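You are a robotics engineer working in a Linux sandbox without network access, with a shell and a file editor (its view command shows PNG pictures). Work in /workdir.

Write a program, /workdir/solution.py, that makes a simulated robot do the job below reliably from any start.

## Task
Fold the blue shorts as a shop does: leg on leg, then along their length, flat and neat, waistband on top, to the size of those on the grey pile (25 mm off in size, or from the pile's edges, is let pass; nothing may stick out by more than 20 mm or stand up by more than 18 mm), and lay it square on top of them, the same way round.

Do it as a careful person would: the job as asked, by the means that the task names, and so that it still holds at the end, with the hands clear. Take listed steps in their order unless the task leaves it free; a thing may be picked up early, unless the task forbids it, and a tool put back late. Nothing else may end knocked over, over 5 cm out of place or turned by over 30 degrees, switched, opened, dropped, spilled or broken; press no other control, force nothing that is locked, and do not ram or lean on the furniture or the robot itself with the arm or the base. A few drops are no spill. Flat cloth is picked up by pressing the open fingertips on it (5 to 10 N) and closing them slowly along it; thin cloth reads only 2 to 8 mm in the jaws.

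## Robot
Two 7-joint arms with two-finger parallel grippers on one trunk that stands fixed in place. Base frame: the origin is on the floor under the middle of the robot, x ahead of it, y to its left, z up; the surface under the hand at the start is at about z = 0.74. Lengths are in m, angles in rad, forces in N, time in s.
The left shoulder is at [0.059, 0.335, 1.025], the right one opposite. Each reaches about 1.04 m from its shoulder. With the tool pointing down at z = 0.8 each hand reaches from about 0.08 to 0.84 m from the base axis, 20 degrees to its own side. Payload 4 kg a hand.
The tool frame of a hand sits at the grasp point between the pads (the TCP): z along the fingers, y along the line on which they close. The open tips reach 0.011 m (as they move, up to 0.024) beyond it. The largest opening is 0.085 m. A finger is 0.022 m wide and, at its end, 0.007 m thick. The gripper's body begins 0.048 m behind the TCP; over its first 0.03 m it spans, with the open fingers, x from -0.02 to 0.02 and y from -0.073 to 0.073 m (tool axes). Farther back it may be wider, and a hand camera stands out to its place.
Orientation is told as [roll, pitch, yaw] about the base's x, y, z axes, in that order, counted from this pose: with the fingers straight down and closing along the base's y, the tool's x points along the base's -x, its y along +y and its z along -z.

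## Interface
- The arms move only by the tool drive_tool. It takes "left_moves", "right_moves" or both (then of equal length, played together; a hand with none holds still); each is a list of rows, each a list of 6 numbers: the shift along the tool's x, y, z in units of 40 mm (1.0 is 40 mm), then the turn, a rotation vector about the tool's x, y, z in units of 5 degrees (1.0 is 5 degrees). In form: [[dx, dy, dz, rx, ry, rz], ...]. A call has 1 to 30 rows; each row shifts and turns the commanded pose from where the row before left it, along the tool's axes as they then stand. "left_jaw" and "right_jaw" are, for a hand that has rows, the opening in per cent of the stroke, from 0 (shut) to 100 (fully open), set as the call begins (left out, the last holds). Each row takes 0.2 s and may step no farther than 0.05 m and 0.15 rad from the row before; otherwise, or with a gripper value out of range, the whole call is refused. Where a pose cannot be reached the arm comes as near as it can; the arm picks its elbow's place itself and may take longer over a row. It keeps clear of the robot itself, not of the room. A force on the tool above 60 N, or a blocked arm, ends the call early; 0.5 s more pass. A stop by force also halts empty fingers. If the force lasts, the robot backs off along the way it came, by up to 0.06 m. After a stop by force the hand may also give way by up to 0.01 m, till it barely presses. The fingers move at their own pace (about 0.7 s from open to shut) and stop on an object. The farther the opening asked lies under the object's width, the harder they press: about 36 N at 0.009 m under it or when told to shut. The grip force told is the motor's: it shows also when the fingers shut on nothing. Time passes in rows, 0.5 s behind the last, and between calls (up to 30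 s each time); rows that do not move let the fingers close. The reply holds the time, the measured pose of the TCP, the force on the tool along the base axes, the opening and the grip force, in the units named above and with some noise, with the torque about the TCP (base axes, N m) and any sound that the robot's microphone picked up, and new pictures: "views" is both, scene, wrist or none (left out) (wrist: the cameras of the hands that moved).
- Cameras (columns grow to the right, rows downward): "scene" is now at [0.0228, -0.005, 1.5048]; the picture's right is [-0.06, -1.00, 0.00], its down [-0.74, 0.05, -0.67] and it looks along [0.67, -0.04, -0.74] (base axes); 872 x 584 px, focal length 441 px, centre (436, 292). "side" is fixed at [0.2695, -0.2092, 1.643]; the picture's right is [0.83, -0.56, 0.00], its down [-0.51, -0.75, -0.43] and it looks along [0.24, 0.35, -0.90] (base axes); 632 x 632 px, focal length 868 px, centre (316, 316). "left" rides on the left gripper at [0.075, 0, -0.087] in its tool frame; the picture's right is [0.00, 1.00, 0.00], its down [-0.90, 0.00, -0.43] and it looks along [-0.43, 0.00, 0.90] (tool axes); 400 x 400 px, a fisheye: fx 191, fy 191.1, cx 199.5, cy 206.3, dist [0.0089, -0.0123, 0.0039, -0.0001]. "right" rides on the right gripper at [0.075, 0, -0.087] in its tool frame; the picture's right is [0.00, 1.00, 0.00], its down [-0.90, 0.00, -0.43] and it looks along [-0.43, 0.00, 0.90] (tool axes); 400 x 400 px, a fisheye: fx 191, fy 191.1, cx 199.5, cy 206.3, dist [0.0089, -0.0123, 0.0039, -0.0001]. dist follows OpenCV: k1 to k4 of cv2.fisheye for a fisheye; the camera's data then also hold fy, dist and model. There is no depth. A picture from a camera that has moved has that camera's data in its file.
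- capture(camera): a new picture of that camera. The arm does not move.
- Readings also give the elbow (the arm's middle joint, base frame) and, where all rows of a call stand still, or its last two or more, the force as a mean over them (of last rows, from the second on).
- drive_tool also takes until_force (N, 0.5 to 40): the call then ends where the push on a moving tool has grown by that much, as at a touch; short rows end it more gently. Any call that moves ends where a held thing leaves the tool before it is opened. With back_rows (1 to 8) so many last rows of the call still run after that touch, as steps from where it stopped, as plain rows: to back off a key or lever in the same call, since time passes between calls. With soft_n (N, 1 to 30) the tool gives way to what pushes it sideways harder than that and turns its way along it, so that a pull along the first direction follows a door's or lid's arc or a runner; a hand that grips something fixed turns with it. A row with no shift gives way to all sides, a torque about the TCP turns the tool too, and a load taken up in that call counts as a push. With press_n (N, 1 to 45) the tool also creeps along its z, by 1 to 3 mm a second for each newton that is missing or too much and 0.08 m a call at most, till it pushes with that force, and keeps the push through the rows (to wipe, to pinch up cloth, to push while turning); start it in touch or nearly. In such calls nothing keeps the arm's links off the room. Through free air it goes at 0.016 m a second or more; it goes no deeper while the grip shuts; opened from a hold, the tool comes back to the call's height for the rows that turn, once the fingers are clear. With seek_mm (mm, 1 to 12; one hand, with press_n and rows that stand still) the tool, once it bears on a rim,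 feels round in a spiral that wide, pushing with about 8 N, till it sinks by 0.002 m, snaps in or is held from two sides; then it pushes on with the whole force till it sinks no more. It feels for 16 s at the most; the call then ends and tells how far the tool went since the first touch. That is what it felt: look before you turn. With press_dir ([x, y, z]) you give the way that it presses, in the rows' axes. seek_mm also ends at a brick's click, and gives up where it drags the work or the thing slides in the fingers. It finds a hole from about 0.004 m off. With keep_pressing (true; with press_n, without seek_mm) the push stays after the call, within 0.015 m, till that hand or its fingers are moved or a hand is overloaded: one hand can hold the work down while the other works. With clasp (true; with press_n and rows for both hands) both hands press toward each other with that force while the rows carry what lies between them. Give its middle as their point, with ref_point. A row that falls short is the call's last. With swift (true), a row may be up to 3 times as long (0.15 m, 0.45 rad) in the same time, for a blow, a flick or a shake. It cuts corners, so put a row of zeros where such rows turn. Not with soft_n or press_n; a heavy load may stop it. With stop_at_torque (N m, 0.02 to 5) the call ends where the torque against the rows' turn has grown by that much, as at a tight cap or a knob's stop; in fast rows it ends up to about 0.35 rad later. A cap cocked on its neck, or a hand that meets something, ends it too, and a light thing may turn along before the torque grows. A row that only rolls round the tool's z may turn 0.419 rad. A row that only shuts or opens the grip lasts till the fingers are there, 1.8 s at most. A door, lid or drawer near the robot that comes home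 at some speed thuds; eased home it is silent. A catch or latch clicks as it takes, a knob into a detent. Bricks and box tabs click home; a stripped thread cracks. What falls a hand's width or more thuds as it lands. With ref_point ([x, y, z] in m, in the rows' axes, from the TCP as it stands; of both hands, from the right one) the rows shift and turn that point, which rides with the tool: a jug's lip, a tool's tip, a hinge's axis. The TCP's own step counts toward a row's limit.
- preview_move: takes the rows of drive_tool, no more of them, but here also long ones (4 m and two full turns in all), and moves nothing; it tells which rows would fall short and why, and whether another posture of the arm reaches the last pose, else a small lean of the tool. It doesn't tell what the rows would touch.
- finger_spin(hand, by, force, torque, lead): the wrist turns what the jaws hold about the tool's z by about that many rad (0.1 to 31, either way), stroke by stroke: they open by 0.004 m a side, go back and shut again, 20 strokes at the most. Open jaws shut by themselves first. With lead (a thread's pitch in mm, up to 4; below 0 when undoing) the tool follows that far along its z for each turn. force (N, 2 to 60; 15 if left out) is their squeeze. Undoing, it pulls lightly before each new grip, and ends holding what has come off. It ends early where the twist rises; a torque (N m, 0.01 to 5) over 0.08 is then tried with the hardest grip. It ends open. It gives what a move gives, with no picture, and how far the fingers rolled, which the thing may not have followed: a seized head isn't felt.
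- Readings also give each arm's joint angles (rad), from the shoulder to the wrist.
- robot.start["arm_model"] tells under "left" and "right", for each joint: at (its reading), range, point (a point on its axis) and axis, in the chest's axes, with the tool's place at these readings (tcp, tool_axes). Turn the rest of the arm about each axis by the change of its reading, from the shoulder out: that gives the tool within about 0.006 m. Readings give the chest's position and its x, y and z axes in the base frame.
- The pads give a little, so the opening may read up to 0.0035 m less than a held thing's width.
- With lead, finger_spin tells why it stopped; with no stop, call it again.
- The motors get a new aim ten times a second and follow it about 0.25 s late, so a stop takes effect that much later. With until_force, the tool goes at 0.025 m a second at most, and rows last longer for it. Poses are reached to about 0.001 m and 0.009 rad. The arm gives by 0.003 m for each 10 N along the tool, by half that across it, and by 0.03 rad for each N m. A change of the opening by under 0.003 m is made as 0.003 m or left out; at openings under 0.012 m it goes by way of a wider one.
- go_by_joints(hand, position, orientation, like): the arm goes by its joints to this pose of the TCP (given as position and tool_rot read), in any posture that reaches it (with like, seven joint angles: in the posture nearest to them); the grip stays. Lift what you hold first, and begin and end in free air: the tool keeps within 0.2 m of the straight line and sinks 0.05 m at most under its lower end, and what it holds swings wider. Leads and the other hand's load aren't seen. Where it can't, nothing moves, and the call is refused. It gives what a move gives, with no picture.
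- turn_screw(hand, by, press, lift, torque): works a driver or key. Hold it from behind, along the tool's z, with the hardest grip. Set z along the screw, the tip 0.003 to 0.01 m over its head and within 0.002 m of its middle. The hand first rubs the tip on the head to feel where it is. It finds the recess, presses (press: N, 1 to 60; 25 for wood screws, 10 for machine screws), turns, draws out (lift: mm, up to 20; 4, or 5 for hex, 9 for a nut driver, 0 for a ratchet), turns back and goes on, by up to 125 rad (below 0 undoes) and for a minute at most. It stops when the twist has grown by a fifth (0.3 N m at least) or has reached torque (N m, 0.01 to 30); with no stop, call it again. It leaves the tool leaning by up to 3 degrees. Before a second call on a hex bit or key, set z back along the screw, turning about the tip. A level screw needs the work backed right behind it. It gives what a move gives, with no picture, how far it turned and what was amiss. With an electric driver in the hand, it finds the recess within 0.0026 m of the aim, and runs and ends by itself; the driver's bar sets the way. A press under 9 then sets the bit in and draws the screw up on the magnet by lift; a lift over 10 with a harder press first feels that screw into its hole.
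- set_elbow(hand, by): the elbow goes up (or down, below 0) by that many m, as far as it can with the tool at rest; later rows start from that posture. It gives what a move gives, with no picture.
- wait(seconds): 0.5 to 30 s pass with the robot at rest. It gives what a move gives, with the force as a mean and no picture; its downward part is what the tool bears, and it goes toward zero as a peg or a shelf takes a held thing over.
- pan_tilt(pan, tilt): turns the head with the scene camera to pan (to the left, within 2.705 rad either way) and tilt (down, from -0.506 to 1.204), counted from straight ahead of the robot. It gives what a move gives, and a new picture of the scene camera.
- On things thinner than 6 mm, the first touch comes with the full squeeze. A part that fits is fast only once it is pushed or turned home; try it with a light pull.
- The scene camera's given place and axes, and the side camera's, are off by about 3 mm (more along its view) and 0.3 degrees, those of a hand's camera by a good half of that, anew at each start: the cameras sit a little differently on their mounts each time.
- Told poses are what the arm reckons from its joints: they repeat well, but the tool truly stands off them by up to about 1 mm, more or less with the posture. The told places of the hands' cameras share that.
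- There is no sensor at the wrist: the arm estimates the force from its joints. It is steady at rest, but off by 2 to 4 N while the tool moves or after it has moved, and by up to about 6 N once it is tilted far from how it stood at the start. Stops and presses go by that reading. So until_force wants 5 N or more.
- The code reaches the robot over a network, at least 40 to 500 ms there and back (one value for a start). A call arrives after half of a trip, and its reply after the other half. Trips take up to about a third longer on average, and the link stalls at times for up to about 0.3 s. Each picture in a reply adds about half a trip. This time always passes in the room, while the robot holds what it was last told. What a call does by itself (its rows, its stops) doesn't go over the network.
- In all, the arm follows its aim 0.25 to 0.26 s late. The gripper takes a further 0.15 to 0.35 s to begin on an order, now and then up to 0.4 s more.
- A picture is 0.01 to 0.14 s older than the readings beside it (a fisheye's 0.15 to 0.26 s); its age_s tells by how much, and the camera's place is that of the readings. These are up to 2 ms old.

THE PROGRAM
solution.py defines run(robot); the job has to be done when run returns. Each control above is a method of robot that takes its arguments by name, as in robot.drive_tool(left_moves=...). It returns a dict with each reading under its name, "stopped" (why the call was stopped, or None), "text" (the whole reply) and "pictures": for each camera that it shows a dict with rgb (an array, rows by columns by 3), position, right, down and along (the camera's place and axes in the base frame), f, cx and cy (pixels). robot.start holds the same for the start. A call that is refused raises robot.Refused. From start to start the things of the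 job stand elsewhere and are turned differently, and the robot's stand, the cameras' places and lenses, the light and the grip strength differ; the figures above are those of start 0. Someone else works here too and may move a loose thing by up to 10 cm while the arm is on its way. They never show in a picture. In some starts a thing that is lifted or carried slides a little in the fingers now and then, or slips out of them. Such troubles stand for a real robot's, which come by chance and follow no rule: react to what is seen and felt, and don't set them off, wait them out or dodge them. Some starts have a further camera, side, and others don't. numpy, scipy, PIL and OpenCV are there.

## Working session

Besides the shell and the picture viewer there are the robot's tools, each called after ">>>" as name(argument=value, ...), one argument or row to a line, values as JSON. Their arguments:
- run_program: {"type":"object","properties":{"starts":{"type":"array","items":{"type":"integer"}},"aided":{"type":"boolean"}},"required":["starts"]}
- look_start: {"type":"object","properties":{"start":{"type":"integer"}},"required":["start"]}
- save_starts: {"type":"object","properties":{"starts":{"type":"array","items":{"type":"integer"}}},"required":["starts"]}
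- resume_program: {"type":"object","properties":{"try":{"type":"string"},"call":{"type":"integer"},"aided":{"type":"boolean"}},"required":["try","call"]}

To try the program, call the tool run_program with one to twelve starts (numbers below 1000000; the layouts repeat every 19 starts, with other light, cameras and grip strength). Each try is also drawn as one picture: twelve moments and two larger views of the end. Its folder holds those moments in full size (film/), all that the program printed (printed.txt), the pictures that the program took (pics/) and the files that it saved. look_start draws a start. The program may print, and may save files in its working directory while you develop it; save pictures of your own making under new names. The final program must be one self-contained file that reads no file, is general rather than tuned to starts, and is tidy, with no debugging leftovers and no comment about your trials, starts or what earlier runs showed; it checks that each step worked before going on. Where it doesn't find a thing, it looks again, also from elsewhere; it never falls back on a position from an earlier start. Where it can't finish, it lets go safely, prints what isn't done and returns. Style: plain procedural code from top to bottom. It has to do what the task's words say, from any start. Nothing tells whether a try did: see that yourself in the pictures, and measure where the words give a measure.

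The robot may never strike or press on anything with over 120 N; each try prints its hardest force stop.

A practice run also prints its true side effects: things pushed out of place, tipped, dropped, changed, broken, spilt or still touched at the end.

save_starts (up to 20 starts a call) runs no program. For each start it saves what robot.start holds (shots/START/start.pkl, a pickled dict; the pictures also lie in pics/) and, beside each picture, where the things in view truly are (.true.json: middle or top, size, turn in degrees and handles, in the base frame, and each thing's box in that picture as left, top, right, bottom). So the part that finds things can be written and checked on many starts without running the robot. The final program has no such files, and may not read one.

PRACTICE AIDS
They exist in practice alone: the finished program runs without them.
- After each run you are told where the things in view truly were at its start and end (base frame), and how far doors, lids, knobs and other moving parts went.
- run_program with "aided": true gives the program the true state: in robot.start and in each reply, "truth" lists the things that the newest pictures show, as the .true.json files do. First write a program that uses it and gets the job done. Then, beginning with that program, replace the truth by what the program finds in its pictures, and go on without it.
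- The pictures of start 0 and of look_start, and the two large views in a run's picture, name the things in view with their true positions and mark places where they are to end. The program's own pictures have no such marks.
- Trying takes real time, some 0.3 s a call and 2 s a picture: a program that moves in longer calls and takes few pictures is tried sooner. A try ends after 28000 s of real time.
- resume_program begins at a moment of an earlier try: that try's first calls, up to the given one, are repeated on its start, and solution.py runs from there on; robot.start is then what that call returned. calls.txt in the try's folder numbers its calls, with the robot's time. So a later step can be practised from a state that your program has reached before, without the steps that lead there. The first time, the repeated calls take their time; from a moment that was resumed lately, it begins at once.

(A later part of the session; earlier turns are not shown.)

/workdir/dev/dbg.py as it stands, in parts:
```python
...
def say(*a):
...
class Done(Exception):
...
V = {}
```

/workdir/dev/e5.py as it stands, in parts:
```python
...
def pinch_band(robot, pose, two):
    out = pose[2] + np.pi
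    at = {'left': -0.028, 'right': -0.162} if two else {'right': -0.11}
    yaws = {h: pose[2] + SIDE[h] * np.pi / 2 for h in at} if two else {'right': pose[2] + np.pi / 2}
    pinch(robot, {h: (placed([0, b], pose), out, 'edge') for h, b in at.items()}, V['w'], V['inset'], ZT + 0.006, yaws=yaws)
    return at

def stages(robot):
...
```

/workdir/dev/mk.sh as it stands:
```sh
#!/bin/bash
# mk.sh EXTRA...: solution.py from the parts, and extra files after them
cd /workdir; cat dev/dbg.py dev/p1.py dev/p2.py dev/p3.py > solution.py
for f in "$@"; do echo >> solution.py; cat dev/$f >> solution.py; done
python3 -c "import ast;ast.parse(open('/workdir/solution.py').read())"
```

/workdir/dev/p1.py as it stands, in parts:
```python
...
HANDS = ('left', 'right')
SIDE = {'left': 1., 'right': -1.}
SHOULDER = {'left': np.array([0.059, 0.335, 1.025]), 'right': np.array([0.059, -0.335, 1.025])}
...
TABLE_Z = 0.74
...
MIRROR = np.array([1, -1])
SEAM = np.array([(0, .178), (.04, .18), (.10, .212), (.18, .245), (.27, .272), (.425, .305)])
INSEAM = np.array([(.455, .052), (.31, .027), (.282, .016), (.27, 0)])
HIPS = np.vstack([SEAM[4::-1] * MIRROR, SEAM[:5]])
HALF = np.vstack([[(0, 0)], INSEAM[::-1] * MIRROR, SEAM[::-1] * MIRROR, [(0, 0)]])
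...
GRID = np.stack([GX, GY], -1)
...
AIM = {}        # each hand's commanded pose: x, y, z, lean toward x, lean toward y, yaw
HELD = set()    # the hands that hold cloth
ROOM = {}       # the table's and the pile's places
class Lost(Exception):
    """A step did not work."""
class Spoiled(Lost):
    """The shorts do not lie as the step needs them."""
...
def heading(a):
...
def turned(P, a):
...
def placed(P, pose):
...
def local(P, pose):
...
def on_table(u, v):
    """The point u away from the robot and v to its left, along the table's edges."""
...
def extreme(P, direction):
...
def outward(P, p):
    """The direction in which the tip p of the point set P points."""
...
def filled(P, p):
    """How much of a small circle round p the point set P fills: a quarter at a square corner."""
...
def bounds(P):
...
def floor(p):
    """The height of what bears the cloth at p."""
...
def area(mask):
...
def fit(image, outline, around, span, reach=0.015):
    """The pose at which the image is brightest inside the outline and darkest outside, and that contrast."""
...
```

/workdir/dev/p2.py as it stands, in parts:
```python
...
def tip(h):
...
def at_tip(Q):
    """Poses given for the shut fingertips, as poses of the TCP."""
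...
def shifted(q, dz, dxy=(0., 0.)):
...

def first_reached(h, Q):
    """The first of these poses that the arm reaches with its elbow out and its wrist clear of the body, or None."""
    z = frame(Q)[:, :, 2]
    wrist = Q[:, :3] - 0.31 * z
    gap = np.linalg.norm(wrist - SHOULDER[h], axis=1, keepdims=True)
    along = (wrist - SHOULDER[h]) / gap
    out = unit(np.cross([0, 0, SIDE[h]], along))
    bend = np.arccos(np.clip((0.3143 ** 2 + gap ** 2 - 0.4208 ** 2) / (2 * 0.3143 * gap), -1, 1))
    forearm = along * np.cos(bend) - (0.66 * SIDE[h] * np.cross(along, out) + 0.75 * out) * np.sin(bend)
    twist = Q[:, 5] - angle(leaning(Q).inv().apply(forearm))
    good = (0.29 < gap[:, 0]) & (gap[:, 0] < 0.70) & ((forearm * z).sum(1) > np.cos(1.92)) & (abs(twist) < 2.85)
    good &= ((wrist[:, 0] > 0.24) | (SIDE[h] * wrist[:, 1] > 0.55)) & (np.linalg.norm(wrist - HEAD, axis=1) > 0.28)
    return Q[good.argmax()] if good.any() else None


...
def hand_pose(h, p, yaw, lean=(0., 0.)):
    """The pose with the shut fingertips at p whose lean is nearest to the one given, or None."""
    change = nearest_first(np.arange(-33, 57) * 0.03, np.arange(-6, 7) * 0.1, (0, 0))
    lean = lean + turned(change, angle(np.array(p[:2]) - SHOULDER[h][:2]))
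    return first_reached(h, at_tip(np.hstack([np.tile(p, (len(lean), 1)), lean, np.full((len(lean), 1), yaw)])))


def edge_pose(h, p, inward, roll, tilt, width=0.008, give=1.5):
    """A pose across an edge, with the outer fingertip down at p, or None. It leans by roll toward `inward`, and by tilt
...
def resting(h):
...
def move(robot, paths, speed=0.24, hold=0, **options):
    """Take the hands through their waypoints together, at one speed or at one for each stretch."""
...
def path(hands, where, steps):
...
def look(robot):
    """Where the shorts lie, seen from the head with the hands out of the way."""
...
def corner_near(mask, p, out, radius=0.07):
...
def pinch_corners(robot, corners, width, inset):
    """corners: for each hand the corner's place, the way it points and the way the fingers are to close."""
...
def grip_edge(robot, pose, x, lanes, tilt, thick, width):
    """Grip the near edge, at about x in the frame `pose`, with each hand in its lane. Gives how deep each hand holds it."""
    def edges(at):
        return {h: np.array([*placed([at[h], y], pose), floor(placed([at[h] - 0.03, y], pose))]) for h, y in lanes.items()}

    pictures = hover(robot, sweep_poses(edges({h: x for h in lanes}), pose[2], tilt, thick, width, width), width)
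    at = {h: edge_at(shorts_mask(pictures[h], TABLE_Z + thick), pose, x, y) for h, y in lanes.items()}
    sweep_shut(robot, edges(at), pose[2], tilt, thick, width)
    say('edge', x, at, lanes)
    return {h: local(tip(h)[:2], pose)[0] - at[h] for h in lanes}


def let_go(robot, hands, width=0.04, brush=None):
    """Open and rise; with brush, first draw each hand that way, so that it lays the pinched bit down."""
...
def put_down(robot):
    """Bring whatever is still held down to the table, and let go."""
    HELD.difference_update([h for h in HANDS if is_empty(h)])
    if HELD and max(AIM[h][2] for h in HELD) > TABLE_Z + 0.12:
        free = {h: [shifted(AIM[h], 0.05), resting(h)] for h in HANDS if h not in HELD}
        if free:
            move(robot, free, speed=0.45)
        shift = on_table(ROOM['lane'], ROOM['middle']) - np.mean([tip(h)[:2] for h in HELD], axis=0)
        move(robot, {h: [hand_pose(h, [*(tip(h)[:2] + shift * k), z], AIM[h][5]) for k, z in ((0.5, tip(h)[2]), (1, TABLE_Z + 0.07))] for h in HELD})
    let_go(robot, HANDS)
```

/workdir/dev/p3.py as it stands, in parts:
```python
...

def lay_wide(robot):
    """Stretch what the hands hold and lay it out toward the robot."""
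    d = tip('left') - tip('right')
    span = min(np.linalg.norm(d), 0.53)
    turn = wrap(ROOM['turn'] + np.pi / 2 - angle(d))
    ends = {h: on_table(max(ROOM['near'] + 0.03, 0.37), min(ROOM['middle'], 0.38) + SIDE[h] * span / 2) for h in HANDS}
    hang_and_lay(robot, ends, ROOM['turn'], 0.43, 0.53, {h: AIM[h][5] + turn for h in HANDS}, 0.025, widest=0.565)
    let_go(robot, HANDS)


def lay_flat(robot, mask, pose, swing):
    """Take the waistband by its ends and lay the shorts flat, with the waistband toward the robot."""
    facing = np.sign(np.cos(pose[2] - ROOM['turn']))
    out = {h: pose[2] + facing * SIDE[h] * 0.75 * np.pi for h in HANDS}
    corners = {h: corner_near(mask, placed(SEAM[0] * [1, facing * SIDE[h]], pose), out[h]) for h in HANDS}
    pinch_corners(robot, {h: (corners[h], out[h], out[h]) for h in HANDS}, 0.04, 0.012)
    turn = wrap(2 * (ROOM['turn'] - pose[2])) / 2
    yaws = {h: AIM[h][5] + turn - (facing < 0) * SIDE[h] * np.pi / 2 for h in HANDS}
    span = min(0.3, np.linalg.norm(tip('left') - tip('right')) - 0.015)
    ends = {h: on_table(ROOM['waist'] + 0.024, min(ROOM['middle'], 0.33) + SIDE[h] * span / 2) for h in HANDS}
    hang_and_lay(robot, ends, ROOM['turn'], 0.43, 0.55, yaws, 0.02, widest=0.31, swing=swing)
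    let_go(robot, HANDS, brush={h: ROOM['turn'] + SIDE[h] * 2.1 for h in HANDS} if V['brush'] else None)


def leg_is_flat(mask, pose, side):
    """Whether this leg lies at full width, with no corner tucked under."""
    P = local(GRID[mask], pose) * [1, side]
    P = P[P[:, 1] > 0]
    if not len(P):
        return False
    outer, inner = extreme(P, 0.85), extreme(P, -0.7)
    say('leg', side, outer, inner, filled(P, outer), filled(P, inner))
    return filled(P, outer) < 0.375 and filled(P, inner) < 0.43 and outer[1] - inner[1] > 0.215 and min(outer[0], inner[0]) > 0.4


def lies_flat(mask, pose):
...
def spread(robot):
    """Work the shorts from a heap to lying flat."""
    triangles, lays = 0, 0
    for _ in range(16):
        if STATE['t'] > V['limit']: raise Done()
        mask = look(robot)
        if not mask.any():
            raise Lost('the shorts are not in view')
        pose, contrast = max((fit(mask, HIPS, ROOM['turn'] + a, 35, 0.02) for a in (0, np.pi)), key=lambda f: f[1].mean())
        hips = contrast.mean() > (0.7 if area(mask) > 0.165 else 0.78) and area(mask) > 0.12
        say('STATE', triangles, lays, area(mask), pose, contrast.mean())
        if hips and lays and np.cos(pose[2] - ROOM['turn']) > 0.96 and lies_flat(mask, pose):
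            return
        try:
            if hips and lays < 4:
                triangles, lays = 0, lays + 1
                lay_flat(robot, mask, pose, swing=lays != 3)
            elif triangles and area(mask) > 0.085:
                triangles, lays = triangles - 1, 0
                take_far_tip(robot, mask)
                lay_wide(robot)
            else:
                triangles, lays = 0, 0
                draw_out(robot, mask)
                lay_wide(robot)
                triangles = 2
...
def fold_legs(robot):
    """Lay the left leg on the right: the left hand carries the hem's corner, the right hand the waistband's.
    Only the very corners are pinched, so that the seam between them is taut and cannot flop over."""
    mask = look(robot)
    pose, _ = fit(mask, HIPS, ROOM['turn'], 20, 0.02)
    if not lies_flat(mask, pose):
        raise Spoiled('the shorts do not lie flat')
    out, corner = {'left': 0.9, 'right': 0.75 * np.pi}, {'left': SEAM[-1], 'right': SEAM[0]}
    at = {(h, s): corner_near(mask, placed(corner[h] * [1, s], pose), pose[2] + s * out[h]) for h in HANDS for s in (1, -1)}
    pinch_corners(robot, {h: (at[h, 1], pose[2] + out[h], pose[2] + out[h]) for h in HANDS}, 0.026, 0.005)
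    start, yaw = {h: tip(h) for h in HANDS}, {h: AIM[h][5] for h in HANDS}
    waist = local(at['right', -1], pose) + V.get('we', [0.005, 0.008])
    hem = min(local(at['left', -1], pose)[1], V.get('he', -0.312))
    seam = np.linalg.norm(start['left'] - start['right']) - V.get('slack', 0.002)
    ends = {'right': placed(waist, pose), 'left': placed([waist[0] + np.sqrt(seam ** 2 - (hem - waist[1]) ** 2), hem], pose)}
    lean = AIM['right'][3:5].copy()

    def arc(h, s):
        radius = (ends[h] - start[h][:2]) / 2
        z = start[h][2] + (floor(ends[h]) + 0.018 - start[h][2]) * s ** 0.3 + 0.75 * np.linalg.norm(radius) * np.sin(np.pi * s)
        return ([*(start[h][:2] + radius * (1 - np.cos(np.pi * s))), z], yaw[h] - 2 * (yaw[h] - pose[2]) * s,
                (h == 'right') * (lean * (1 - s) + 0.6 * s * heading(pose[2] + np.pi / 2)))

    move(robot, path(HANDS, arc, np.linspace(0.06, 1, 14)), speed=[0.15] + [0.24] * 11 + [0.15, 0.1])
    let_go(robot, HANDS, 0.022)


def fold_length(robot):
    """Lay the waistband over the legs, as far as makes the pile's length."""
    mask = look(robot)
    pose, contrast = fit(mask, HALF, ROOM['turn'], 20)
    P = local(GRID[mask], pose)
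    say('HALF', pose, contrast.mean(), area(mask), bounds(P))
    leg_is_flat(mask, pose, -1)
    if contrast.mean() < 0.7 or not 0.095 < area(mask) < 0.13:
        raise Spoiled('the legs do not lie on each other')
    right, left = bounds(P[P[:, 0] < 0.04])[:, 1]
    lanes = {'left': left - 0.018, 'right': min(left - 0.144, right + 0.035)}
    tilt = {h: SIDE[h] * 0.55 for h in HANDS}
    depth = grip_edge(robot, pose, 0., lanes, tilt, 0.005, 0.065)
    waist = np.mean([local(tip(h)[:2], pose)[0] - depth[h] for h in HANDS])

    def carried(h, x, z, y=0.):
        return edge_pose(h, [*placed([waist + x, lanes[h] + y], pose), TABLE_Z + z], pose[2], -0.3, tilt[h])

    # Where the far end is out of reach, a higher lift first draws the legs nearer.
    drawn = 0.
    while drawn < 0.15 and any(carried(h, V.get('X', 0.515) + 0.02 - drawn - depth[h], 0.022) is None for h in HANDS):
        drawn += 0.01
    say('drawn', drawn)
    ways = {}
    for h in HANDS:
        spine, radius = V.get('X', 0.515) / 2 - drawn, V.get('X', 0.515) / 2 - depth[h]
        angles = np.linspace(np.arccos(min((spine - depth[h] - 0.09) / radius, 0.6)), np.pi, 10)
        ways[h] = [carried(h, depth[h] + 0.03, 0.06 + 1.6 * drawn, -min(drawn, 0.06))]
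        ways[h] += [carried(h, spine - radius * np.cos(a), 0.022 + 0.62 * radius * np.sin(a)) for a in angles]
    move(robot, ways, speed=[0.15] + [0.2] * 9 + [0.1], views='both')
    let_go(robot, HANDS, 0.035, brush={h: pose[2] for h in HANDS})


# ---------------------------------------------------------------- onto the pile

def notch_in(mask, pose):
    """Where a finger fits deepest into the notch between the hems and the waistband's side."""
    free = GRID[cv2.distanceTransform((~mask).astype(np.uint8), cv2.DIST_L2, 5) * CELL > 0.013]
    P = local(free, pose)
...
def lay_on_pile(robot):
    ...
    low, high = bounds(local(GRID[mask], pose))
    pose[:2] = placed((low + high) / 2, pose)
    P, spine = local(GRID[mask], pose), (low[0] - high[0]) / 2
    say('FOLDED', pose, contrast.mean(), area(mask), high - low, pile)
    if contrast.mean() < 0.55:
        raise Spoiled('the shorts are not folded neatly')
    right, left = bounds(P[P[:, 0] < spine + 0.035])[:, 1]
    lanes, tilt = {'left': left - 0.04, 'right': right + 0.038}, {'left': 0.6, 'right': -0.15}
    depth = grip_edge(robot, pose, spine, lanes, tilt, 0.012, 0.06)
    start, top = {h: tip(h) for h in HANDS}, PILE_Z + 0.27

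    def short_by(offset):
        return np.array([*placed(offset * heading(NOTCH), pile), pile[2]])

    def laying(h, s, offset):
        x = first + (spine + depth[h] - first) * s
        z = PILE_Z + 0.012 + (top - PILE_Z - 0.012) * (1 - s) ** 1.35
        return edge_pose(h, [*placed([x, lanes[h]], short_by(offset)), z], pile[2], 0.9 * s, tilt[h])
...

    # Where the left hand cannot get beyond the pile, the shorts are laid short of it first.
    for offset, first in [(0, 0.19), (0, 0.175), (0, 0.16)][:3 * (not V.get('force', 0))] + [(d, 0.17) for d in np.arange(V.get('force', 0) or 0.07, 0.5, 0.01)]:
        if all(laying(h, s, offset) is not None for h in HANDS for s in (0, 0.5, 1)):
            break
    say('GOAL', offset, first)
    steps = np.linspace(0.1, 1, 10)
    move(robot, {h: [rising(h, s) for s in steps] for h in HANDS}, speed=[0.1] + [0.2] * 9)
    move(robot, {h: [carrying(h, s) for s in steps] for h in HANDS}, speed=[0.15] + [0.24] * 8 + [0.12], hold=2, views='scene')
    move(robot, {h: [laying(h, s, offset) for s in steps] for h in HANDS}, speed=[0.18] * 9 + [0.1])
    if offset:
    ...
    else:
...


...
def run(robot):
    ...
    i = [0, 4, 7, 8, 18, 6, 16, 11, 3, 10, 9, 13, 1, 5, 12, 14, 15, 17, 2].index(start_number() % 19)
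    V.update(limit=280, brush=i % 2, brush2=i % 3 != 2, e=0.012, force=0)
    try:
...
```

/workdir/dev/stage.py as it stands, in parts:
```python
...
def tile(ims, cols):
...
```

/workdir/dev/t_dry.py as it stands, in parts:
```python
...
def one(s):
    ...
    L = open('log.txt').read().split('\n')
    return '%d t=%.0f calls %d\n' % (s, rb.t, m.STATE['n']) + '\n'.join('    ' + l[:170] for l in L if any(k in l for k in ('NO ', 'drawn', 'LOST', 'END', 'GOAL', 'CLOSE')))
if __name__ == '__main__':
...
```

View /workdir/dev/v.png

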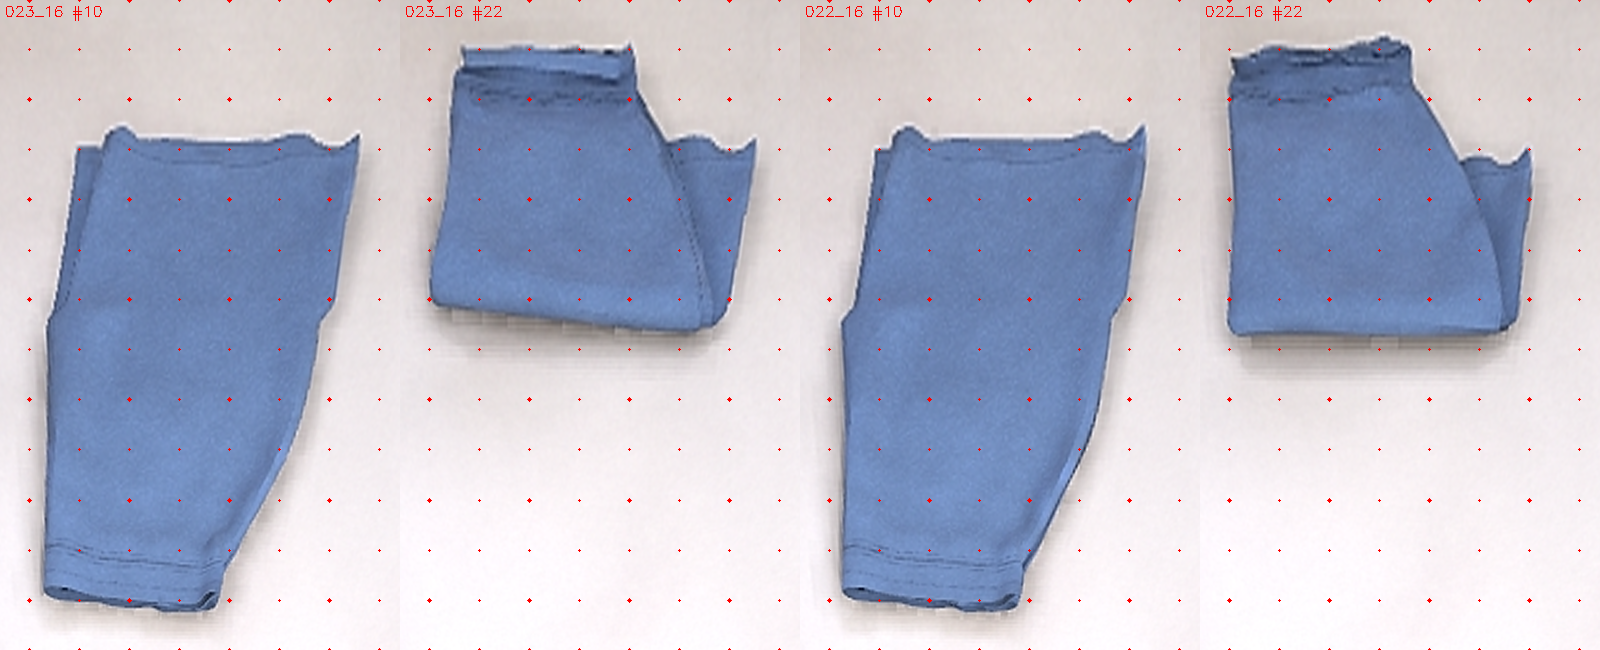

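```bash
cd /workdir; cp dev/p1.py dev/old3_p1.py; cp dev/p2.py dev/old3_p2.py; cp dev/p3.py dev/old3_p3.py; python3 - <<'E'
import re
def sub(f, a, b):
    s = open(f).read(); assert s.count(a) == 1, (f, a, s.count(a)); open(f, 'w').write(s.replace(a, b))
sub('dev/p1.py', "(.27, .272), (.425, .305)])", "(.27, .272), (.455, .305)])")
sub('dev/p1.py', "INSEAM = np.array([(.455, .052),", "INSEAM = np.array([(.455, .045),")
sub('dev/p3.py', '''def lay_wide(robot):''', '''def waist_corners(mask, pose):
    return {side: corner_near(mask, placed(SEAM[0] * [1, side], pose), pose[2] + side * 0.75 * np.pi) for side in (1, -1)}


def take_diagonal(robot, mask, pose):
    """The waistband is turned over somewhere: hanging from its sharper end and the opposite hem, it falls out."""
    P, corners = GRID[mask], waist_corners(mask, pose)
    side = min(corners, key=lambda s: filled(P, corners[s]))
    ends = sorted([corners[side], extreme(P, pose[2] - side * 0.8)], key=lambda p: -turned(p, -ROOM['turn'])[1])
    pinch_corners(robot, {h: (p, outward(P, p), outward(P, p)) for h, p in zip(HANDS, ends)}, 0.045, 0.015)


def lay_wide(robot):''')
sub('dev/p3.py', '''    facing = np.sign(np.cos(pose[2] - ROOM['turn']))
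    out = {h: pose[2] + facing * SIDE[h] * 0.75 * np.pi for h in HANDS}
    corners = {h: corner_near(mask, placed(SEAM[0] * [1, facing * SIDE[h]], pose), out[h]) for h in HANDS}
    pinch_corners(robot, {h: (corners[h], out[h], out[h]) for h in HANDS}, 0.04, 0.012)
''', '''    facing, corners = np.sign(np.cos(pose[2] - ROOM['turn'])), waist_corners(mask, pose)
    out = {h: pose[2] + facing * SIDE[h] * 0.75 * np.pi for h in HANDS}
    pinch_corners(robot, {h: (corners[facing * SIDE[h]], out[h], out[h]) for h in HANDS}, *V['lp'][:2])
''')
sub('dev/p3.py', '''    span = min(0.3, np.linalg.norm(tip('left') - tip('right')) - 0.015)
''', '''    span = min(V['lp'][2] - 0.01, np.linalg.norm(tip('left') - tip('right')) - 0.02)
''')
sub('dev/p3.py', "0.02, widest=0.31, swing=swing)", "0.02, widest=V['lp'][2], swing=swing)")
sub('dev/p3.py', "outer[1] - inner[1] > 0.215 and", "outer[1] - inner[1] > 0.208 - 0.008 * side and")
sub('dev/p3.py', '''        hips = contrast.mean() > (0.7 if area(mask) > 0.165 else 0.78) and area(mask) > 0.12
        say('STATE', triangles, lays, area(mask), pose, contrast.mean())
        if hips and lays and np.cos(pose[2] - ROOM['turn']) > 0.96 and lies_flat(mask, pose):
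            return
        try:
            if hips and lays < 4:
                triangles, lays = 0, lays + 1
                lay_flat(robot, mask, pose, swing=lays != 3)
''', '''        facing = np.cos(pose[2] - ROOM['turn'])
        hips = contrast.mean() > 0.68 and area(mask) > 0.145
        blunt = max(filled(GRID[mask], p) for p in waist_corners(mask, pose).values())
        even = hips and (contrast.mean() > 0.955 if facing > 0 else contrast.mean() > 0.88 and blunt < 0.41)
        say('STATE', triangles, lays, area(mask), pose, contrast.mean(), blunt)
        if even and facing > 0.96 and lies_flat(mask, pose):
            return
        try:
            if even and lays < 4:
                triangles, lays = 0, lays + 1
                lay_flat(robot, mask, pose, swing=lays != 3)
            elif hips:
                triangles, lays = 2, 0
                take_diagonal(robot, mask, pose)
                lay_wide(robot)
''')
sub('dev/p3.py', '''        if not mask.any():
            raise Lost('the shorts are not in view')
''', '''        if area(mask) < 0.01:
            raise Done()
''')
s = open('dev/p3.py').read()
a, b = s.index("    waist = local(at['right', -1], pose)"), s.index("    move(robot, path(HANDS, arc")
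s = s[:a] + '''    waist = local(at['right', -1], pose) + [0.005, 0.008]
    seam = np.linalg.norm(start['left'] - start['right']) - 0.002
    lean = AIM['right'][3:5].copy()

    def arc(h, s):
        radius = (ends[h] - start[h][:2]) / 2
        z = start[h][2] + (floor(ends[h]) + low[h] - start[h][2]) * s ** 0.3 + 0.75 * np.linalg.norm(radius) * np.sin(np.pi * s)
        return ([*(start[h][:2] + radius * (1 - np.cos(np.pi * s))), z], yaw[h] - 2 * (yaw[h] - pose[2]) * s,
                (h == 'right') * (lean * (1 - s) + 0.6 * s * heading(pose[2] + np.pi / 2)))

    # Near the end of its reach the left hand lies nearly level, and has to stay higher.
    for hem in np.arange(min(local(at['left', -1], pose)[1], -0.308), -0.2, 0.005):
        ends = {'right': placed(waist, pose), 'left': placed([waist[0] + np.sqrt(seam ** 2 - (hem - waist[1]) ** 2), hem], pose)}
        low = {'right': 0.018, 'left': np.interp(np.linalg.norm(ends['left'] - SHOULDER['left'][:2]), [0.94, 0.99], [0.018, 0.05])}
        if all(hand_pose('left', *arc('left', s)) is not None for s in (0.85, 0.93, 1)):
            break
    say('hem', hem, low['left'], hand_pose('left', *arc('left', 1)))
''' + s[b:]
a, b = s.index("def fold_length"), s.index("# ---------------------------------------------------------------- onto the pile")
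s = s[:a] + '''def fold_length(robot):
    """Lay the waistband over the legs, square to the first fold, as far as makes the pile's length."""
    mask = look(robot)
    pose, contrast = fit(mask, HALF, ROOM['turn'], 20, 0.02)
    P = local(GRID[mask], pose)
    say('HALF', pose, contrast.mean(), area(mask), bounds(P))
    leg_is_flat(mask, pose, -1)
    if contrast.mean() < 0.7 or not 0.095 < area(mask) < 0.13:
        raise Spoiled('the legs do not lie on each other')
    xs = np.arange(0.03, 0.24, 0.02)
    pose[2] += np.polyfit(xs, [P[abs(P[:, 0] - x) < 0.01][:, 1].max() for x in xs], 1)[0]
    P = local(GRID[mask], pose)
    right, left = bounds(P[P[:, 0] < 0.04])[:, 1]
    lanes = {'left': left - 0.018, 'right': min(left - 0.144, right + 0.035)}
    tilt = {h: SIDE[h] * 0.55 for h in HANDS}
    at = grip_edge(robot, pose, 0., lanes, tilt, 0.005, 0.065)
    start = {h: local(tip(h)[:2], pose)[0] for h in HANDS}
    spine = np.mean(list(at.values())) + V['X'] / 2

    def carried(h, x, z, y=0.):
        return edge_pose(h, [*placed([x, lanes[h] + y], pose), TABLE_Z + z], pose[2], -0.3, tilt[h])

    # Where the far end is out of reach, a higher lift first draws the legs nearer.
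    drawn = 0.
    while drawn < 0.15 and any(carried(h, 2 * spine - start[h] + 0.02 - drawn, 0.022) is None for h in HANDS):
        drawn += 0.01
    say('drawn', drawn, pose[2])
    ways = {}
    for h in HANDS:
        radius = spine - start[h]
        angles = np.linspace(np.arccos(min(1 - (drawn + 0.09) / radius, 0.6)), np.pi, 10)
        ways[h] = [carried(h, start[h] + 0.03, 0.06 + 1.6 * drawn, -min(drawn, 0.06))]
        ways[h] += [carried(h, spine - drawn - radius * np.cos(a), 0.022 + 0.62 * radius * np.sin(a)) for a in angles]
    move(robot, ways, speed=[0.15] + [0.2] * 9 + [0.1])
    let_go(robot, HANDS, 0.035, brush={h: pose[2] for h in HANDS})


''' + s[b:]
s = s.replace("    depth = grip_edge(robot, pose, spine, lanes, tilt, 0.012, 0.06)\n", "    at = grip_edge(robot, pose, spine, lanes, tilt, 0.012, 0.06)\n    depth = {h: local(tip(h)[:2], pose)[0] - at[h] for h in HANDS}\n")
s = s.replace("V.update(limit=280, brush=i % 2, brush2=i % 3 != 2, e=0.012, force=0)", "V.update(limit=265, brush=i % 2, lp=[(0.04, 0.012, 0.31), (0.04, 0.006, 0.32), (0.032, 0.005, 0.325)][i % 3], X=0.525, force=0)")
s = s.replace("hold=2, views='scene')", "hold=2)")
open('dev/p3.py', 'w').write(s)
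sub('dev/p2.py', "with each hand in its lane. Gives how deep each hand holds it.", "with each hand in its lane. Gives its x in each lane.")
sub('dev/p2.py', "    return {h: local(tip(h)[:2], pose)[0] - at[h] for h in lanes}\n", "    return at\n")
sub('dev/p2.py', '''    if HELD and max(AIM[h][2] for h in HELD) > TABLE_Z + 0.12:
        free = {h: [shifted(AIM[h], 0.05), resting(h)] for h in HANDS if h not in HELD}
        if free:
            move(robot, free, speed=0.45)
        shift = on_table(ROOM['lane'], ROOM['middle']) - np.mean([tip(h)[:2] for h in HELD], axis=0)
        move(robot, {h: [hand_pose(h, [*(tip(h)[:2] + shift * k), z], AIM[h][5]) for k, z in ((0.5, tip(h)[2]), (1, TABLE_Z + 0.07))] for h in HELD})
    let_go(robot, HANDS)
''', '''    if HELD and max(AIM[h][2] for h in HELD) > TABLE_Z + 0.12:
        try:
            for h in set(HANDS) - HELD:
                move(robot, {h: [shifted(AIM[h], 0.05), resting(h)]}, speed=0.45)
            shift = on_table(ROOM['lane'], ROOM['middle']) - np.mean([tip(h)[:2] for h in HELD], axis=0)
            move(robot, {h: [hand_pose(h, [*(tip(h)[:2] + shift * k), z], AIM[h][5]) for k, z in ((0.5, tip(h)[2]), (1, TABLE_Z + 0.07))] for h in HELD})
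        except (Lost, robot.Refused) as why:
            print('Putting down early:', why)
    let_go(robot, HANDS)
''')
E
cat dev/fake.py dev/clear.py; (cat dev/dry.py; echo "FLOOR = 0.") > dev/dry0.py; dev/mk.sh dry0.py; sed -i "s/'drawn', 'LOST'/'drawn', 'hem', 'LOST'/" dev/t_dry.py; time python3 dev/t_dry.py 2>&1 | cut -c1-170
```

```text
"""Kinematic stand-in for the robot, to catch Python errors and unreachable poses offline."""
import sys, os, pickle, importlib.util, json
import numpy as np, cv2
from scipy.spatial.transform import Rotation as Rot
def loadsol():
    spec = importlib.util.spec_from_file_location('solution', '/workdir/solution.py'); m = importlib.util.module_from_spec(spec); spec.loader.exec_module(m); return m
class Fake:
    class Refused(Exception): pass
    def __init__(s, start, pile):
        s.start = pickle.load(open('/workdir/shots/%d/start.pkl' % start, 'rb'))
        s.p = {h: np.array(s.start[h + '_position']) for h in ('left', 'right')}
        s.R = {h: Rot.from_euler('xyz', s.start[h + '_tool_rot']).as_matrix() @ np.diag([-1., 1, -1]) for h in s.p}
        s.w = {h: 0.085 for h in s.p}; s.t = 0; s.pile = pile
    def reply(s):
        r = dict(t=s.t, stopped=None, text='', pictures=dict(s.start['pictures']), truth=[s.pile])
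        for h in s.p:
            r[h + '_position'] = s.p[h].tolist(); r[h + '_tool_rot'] = Rot.from_matrix(s.R[h] @ np.diag([-1., 1, -1])).as_euler('xyz').tolist()
            r[h + '_force'] = [0, 0, 0]; r[h + '_gripper_width'] = s.w[h]; r[h + '_joint angles'] = [-1.25, 0.62, -1.3, 1.4, 0.6, 1.6, 0.]
        return r
    def drive_tool(s, swift=False, **kw):
        n = set(); track = {h: [(s.p[h], s.R[h])] for h in s.p}
        for h in s.p:
            rows = kw.get(h + '_moves')
            if rows is None:
                assert h + '_jaw' not in kw; continue
            n.add(len(rows)); assert 1 <= len(rows) <= 30
            for r in rows:
                d, a = np.array(r[:3]) * 0.04, np.radians(5) * np.array(r[3:])
                k = 3 if swift else 1
                assert np.linalg.norm(d) <= 0.05 * k and np.linalg.norm(a) <= 0.15 * k, (d, a, swift)
                s.p[h] = s.p[h] + s.R[h] @ d; s.R[h] = s.R[h] @ Rot.from_rotvec(a).as_matrix(); track[h].append((s.p[h], s.R[h]))
            if h + '_jaw' in kw: s.w[h] = max(0.004, kw[h + '_jaw'] * 0.00085)
        assert len(n) == 1
        from clear import clearance
        at = lambda h, i: track[h][min(i, len(track[h]) - 1)]
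        c = min(clearance({h: at(h, i)[0] for h in s.p}, {h: at(h, i)[1] for h in s.p}) for i in range(max(n) + 1))
        if c[0] < 0.135: open('log.txt', 'a').write('   CLOSE %.3f %s %s\n' % (c[0], {h[0]: np.round(s.p[h], 2).tolist() for h in s.p}, c[1:]))
        s.t += 0.2 * n.pop() + 0.8
        return s.reply()
    def go_by_joints(s, hand, position, orientation, like):
        s.p[hand] = np.array(position); s.R[hand] = Rot.from_euler('xyz', orientation).as_matrix() @ np.diag([-1., 1, -1]); s.t += 2
        return s.reply()
    def pan_tilt(s, pan, tilt): s.t += 1; return s.reply()
    def capture(s, camera): s.t += 0.3; return s.reply()
def polymask(m, P):
    im = np.zeros(m.GX.shape, np.uint8)
    cv2.fillPoly(im, [np.round(np.stack([(m.GY[0, 0] - P[:, 1]) / m.RES, (m.GX[0, 0] - P[:, 0]) / m.RES], -1)).astype(np.int32)], 1)
    return im > 0
"""rough arm-to-arm clearance from tool poses"""
import numpy as np
SH = {'left': np.array([0.059, 0.335, 1.025]), 'right': np.array([0.059, -0.335, 1.025])}
def links(h, p, R, up=0.8):
    z = R[:, 2]; w = p - 0.31 * z; g = np.linalg.norm(w - SH[h]); al = (w - SH[h]) / g; sd = 1 if h == 'left' else -1
    out = np.cross([0, 0, sd], al); out /= np.linalg.norm(out)
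    b = np.arccos(np.clip((0.3143 ** 2 + g ** 2 - 0.4208 ** 2) / (2 * 0.3143 * g), -1, 1))
    f = al * np.cos(b) - (up * sd * np.cross(al, out) + np.sqrt(1 - up * up) * out) * np.sin(b)
    e = w - 0.3143 * f; t = np.linspace(0, 1, 12)[:, None]
    P = np.vstack([SH[h] + (e - SH[h]) * t, e + (w - e) * t, w + (p - 0.07 * z - w) * t, [p - 0.1 * z + 0.06 * R[:, 0]]])
    return P
def clearance(p, R):
    best = (9,)
    for up in (0.7, 0.9):
        A, B = (links(h, p[h], R[h], up) for h in ('left', 'right'))
        D = np.linalg.norm(A[:, None] - B[None], axis=2); i, j = np.unravel_index(D.argmin(), D.shape)
        name = lambda i: ['upper', 'fore', 'hand', 'cam'][i // 12] + str(i % 12)
        best = min(best, (D.min(), 'L' + name(i), 'R' + name(j), np.round(R['left'][:, 2], 2).tolist(), np.round(R['right'][:, 2], 2).tolist()))
    return best
if __name__ == '__main__':
    import sys; sys.path.insert(0, '/workdir/dev')
    from fake import loadsol
    m = loadsol()
    for l, r in [([0.784, 0.244, 0.875, 0.119, -0.015, -0.009], [0.434, 0.339, 0.871, 0.301, 0.228, 0.599]), ([0.78, 0.244, 0.875, 0.119, -0.015, -0.009], [0.421, 0.33, 0.926, 0.302, 0.23, 0.598])]:
        q = {'left': np.array(l), 'right': np.array(r)}
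        print(clearance({h: q[h][:3] for h in q}, {h: m.frame(q[h]) for h in q}))
0 t=135 calls 74
    [40| 70.1|   5] hem -0.308 0.031 [0.823, -0.215, 0.786, 0.73, -0.526, 0.66]
    [52| 91.8|   5] drawn 0.0 -0.014
    [65|116.5|   6] GOAL 0 0.19
1 t=137 calls 74
    [40| 70.1|   5] hem -0.308 0.029 [0.825, -0.207, 0.784, 0.735, -0.52, 0.671]
    [52| 91.8|   6] drawn 0.0 0.0
    [65|116.5|   7] GOAL 0 0.19
2 t=266 calls 192
    [10| 13.9|   1] LOST the shorts lie too far to the right
    [21| 29.2|   2] LOST the shorts lie too far to the right
    [32| 44.5|   2] LOST the shorts lie too far to the right
    [43| 59.8|   3] LOST the shorts lie too far to the right
    [54| 75.1|   4] LOST the shorts lie too far to the right
    [65| 90.4|   4] LOST the shorts lie too far to the right
    [76|105.7|   5] LOST the shorts lie too far to the right
    [87|121.0|   6] LOST the shorts lie too far to the right
    [98|136.3|   7] LOST the shorts lie too far to the right
    [109|151.6|   8] LOST the shorts lie too far to the right
    [120|166.9|   9] LOST the shorts lie too far to the right
    [131|182.2|  10] LOST the shorts lie too far to the right
    [142|197.5|  11] LOST the shorts lie too far to the right
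    [153|212.8|  12] LOST the shorts lie too far to the right
    [164|228.1|  13] LOST the shorts lie too far to the right
    [175|243.4|  14] LOST the shorts lie too far to the right
    [179|249.0|  14] LOST spread Lost('the shorts do not lie flat')
    [188|260.7|  15] LOST the shorts lie too far to the right
    [192|266.3|  15] END Done()
3 t=165 calls 88
    [40| 70.3|   4] hem -0.308 0.05 [0.823, -0.265, 0.801, 0.873, -0.686, 0.671]
    [52| 92.0|   5] drawn 0.0 -0.0
    [65|117.3|   6] GOAL 0.22 0.17
4 t=136 calls 74
    [40| 70.7|   5] hem -0.308 0.029 [0.825, -0.207, 0.784, 0.735, -0.52, 0.671]
    [52| 92.4|   6] drawn 0.0 0.0
    [65|117.1|   7] GOAL 0 0.19
5 t=138 calls 74
    [40| 70.9|   5] hem -0.308 0.042 [0.83, -0.232, 0.795, 0.822, -0.604, 0.671]
    [52| 92.6|   6] drawn 0.0 0.0
    [65|117.7|   7] GOAL 0 0.175
6 t=137 calls 74
    [40| 71.1|   5] hem -0.308 0.037 [0.827, -0.225, 0.791, 0.776, -0.565, 0.683]
    [52| 92.8|   6] drawn 0.0 0.014
    [65|117.9|   7] GOAL 0 0.19
7 t=136 calls 74
    [40| 70.3|   5] hem -0.308 0.029 [0.825, -0.207, 0.784, 0.735, -0.52, 0.671]
    [52| 92.0|   5] drawn 0.0 0.0
    [65|116.7|   7] GOAL 0 0.19
8 t=136 calls 74
    [40| 70.3|   4] hem -0.308 0.018 [0.818, -0.17, 0.775, 0.649, -0.432, 0.66]
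    [52| 92.2|   4] drawn 0.0 -0.014
    [65|117.1|   5] GOAL 0 0.19
9 t=137 calls 74
       CLOSE 0.120 {'l': [0.82, 0.64, 0.85], 'r': [0.38, 0.5, 0.85]} ('Lupper4', 'Rhand1', [0.62, -0.3, -0.72], [0.44, 0.53, -0.72])
       CLOSE 0.120 {'l': [0.82, 0.64, 0.77], 'r': [0.38, 0.5, 0.77]} ('Lupper4', 'Rhand1', [0.62, -0.3, -0.72], [0.44, 0.53, -0.72])
       CLOSE 0.133 {'l': [0.82, 0.64, 0.77], 'r': [0.38, 0.5, 0.77]} ('Lupper3', 'Rfore11', [0.62, -0.3, -0.72], [0.44, 0.53, -0.72])
       CLOSE 0.133 {'l': [0.82, 0.64, 0.77], 'r': [0.38, 0.5, 0.77]} ('Lupper3', 'Rfore11', [0.62, -0.3, -0.72], [0.44, 0.53, -0.72])
    [40| 71.1|   4] hem -0.308 0.018 [0.824, 0.033, 0.78, 0.391, -0.154, 0.474]
       CLOSE 0.110 {'l': [0.82, 0.03, 0.78], 'r': [0.39, 0.15, 0.78]} ('Lupper4', 'Rfore11', [0.41, 0.15, -0.9], [0.41, 0.53, -0.74])
    [52| 93.2|   5] drawn 0.0 0.014
    [65|118.3|   6] GOAL 0 0.19
10 t=164 calls 87
    [40| 71.9|   5] hem -0.233 0.05 [0.937, -0.101, 0.798, 1.102, -0.546, 0.44]
    [52| 93.6|   6] drawn 0.0 0.0
       CLOSE 0.135 {'l': [0.98, 0.13, 0.86], 'r': [0.98, -0.06, 0.85]} ('Lcam0', 'Rcam0', [0.88, -0.34, -0.33], [0.72, 0.52, -0.46])
    [65|120.3|   7] GOAL 0.16 0.17
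11 t=162 calls 87
    [40| 71.1|   4] hem -0.308 0.032 [0.838, -0.195, 0.786, 0.769, -0.523, 0.671]
    [52| 93.0|   5] drawn 0.0 0.0
    [65|118.1|   6] GOAL 0.13 0.17
12 t=162 calls 87
    [40| 71.3|   5] hem -0.308 0.042 [0.838, -0.222, 0.795, 0.83, -0.593, 0.671]
    [52| 93.0|   5] drawn 0.0 0.0
    [65|118.3|   7] GOAL 0.17 0.17
13 t=140 calls 74
       CLOSE 0.125 {'l': [0.83, 0.63, 0.85], 'r': [0.38, 0.5, 0.85]} ('Lupper4', 'Rhand1', [0.64, -0.32, -0.7], [0.45, 0.53, -0.72])
       CLOSE 0.125 {'l': [0.83, 0.64, 0.77], 'r': [0.38, 0.5, 0.77]} ('Lupper4', 'Rhand1', [0.64, -0.32, -0.7], [0.45, 0.53, -0.72])
    [40| 72.5|   4] hem -0.308 0.018 [0.824, 0.026, 0.78, 0.389, -0.157, 0.464]
       CLOSE 0.112 {'l': [0.82, 0.03, 0.78], 'r': [0.39, 0.15, 0.78]} ('Lupper4', 'Rfore11', [0.42, 0.14, -0.9], [0.42, 0.53, -0.74])
    [52| 94.6|   5] drawn 0.0 0.0
    [65|120.7|   5] GOAL 0 0.19
14 t=138 calls 74
    [40| 71.1|   4] hem -0.308 0.037 [0.866, -0.165, 0.79, 0.816, -0.506, 0.592]
    [52| 93.2|   5] drawn 0.0 0.0
    [65|118.3|   7] GOAL 0 0.19
15 t=136 calls 74
    [40| 69.7|   4] hem -0.308 0.029 [0.825, -0.207, 0.784, 0.735, -0.52, 0.671]
    [52| 91.4|   4] drawn 0.0 0.0
    [65|115.9|   5] GOAL 0 0.19
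16 t=159 calls 87
    [40| 69.9|   4] hem -0.308 0.029 [0.825, -0.207, 0.784, 0.735, -0.52, 0.671]
    [52| 91.6|   5] drawn 0.0 0.0
    [65|116.1|   6] GOAL 0.09 0.17
17 t=140 calls 74
       CLOSE 0.125 {'l': [0.83, 0.63, 0.85], 'r': [0.38, 0.5, 0.85]} ('Lupper4', 'Rhand1', [0.64, -0.32, -0.7], [0.45, 0.53, -0.72])
       CLOSE 0.125 {'l': [0.83, 0.64, 0.77], 'r': [0.38, 0.5, 0.77]} ('Lupper4', 'Rhand1', [0.64, -0.32, -0.7], [0.45, 0.53, -0.72])
    [40| 72.3|   3] hem -0.308 0.018 [0.824, 0.026, 0.78, 0.389, -0.157, 0.464]
       CLOSE 0.112 {'l': [0.82, 0.03, 0.78], 'r': [0.39, 0.15, 0.78]} ('Lupper4', 'Rfore11', [0.42, 0.14, -0.9], [0.42, 0.53, -0.74])
    [52| 94.4|   3] drawn 0.0 0.0
    [65|120.5|   3] GOAL 0 0.19
18 t=136 calls 74
    [40| 70.3|   2] hem -0.308 0.029 [0.835, -0.194, 0.784, 0.744, -0.507, 0.679]
    [52| 92.0|   3] drawn 0.0 0.014
    [65|116.9|   3] GOAL 0 0.19
real	0m26.973s
user	0m50.852s
sys	0m2.233s
```

```bash
cd /workdir; cat > dev/ed.py <<'E'
def sub(f, a, b):
    f = '/workdir/dev/' + f
    s = open(f).read(); assert s.count(a) == 1, (f, a, s.count(a)); open(f, 'w').write(s.replace(a, b))
def between(f, a, b, new):
    f = '/workdir/dev/' + f
    s = open(f).read(); assert s.count(a) == 1, (a, s.count(a)); i = s.index(a); j = s.index(b, i)
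    open(f, 'w').write(s[:i] + new + s[j:])
E
cd dev; python3 - <<'E'
from ed import *
sub('p2.py', "def first_reached(h, Q):", "def first_reached(h, Q, stretch=0.70):")
sub('p2.py', "(gap[:, 0] < 0.70)", "(gap[:, 0] < stretch)")
sub('p2.py', '''    return first_reached(h, at_tip(np.hstack([np.tile(p, (len(lean), 1)), lean, np.full((len(lean), 1), yaw)])))
''', '''    Q = at_tip(np.hstack([np.tile(p, (len(lean), 1)), lean, np.full((len(lean), 1), yaw)]))
    q = first_reached(h, Q)
    return first_reached(h, Q, 0.722) if q is None else q
''')
sub('p3.py', "[0.94, 0.99], [0.018, 0.05]", "[0.975, 1.01], [0.018, 0.048]")
E
cd ..; dev/mk.sh dry0.py; python3 dev/t_dry.py 10 3 12 2>&1 | cut -c1-170; dev/mk.sh
```

```text
10 t=165 calls 87
    [40| 71.9|   1] hem -0.308 0.048 [0.921, -0.174, 0.797, 1.033, -0.61, 0.44]
    [52| 94.0|   2] drawn 0.0 0.0
       CLOSE 0.107 {'l': [0.98, 0.13, 0.86], 'r': [0.98, -0.06, 0.85]} ('Lcam0', 'Rcam0', [0.88, -0.34, -0.33], [0.84, 0.39, -0.37])
    [65|120.7|   2] GOAL 0.16 0.17
3 t=165 calls 88
    [40| 70.3|   2] hem -0.308 0.034 [0.823, -0.265, 0.784, 0.896, -0.704, 0.671]
    [52| 92.0|   3] drawn 0.0 -0.0
    [65|117.3|   3] GOAL 0.22 0.17
12 t=162 calls 87
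    [40| 71.3|   3] hem -0.308 0.02 [0.838, -0.222, 0.773, 0.83, -0.593, 0.671]
    [52| 93.0|   3] drawn 0.0 0.0
    [65|118.3|   3] GOAL 0.17 0.17
```

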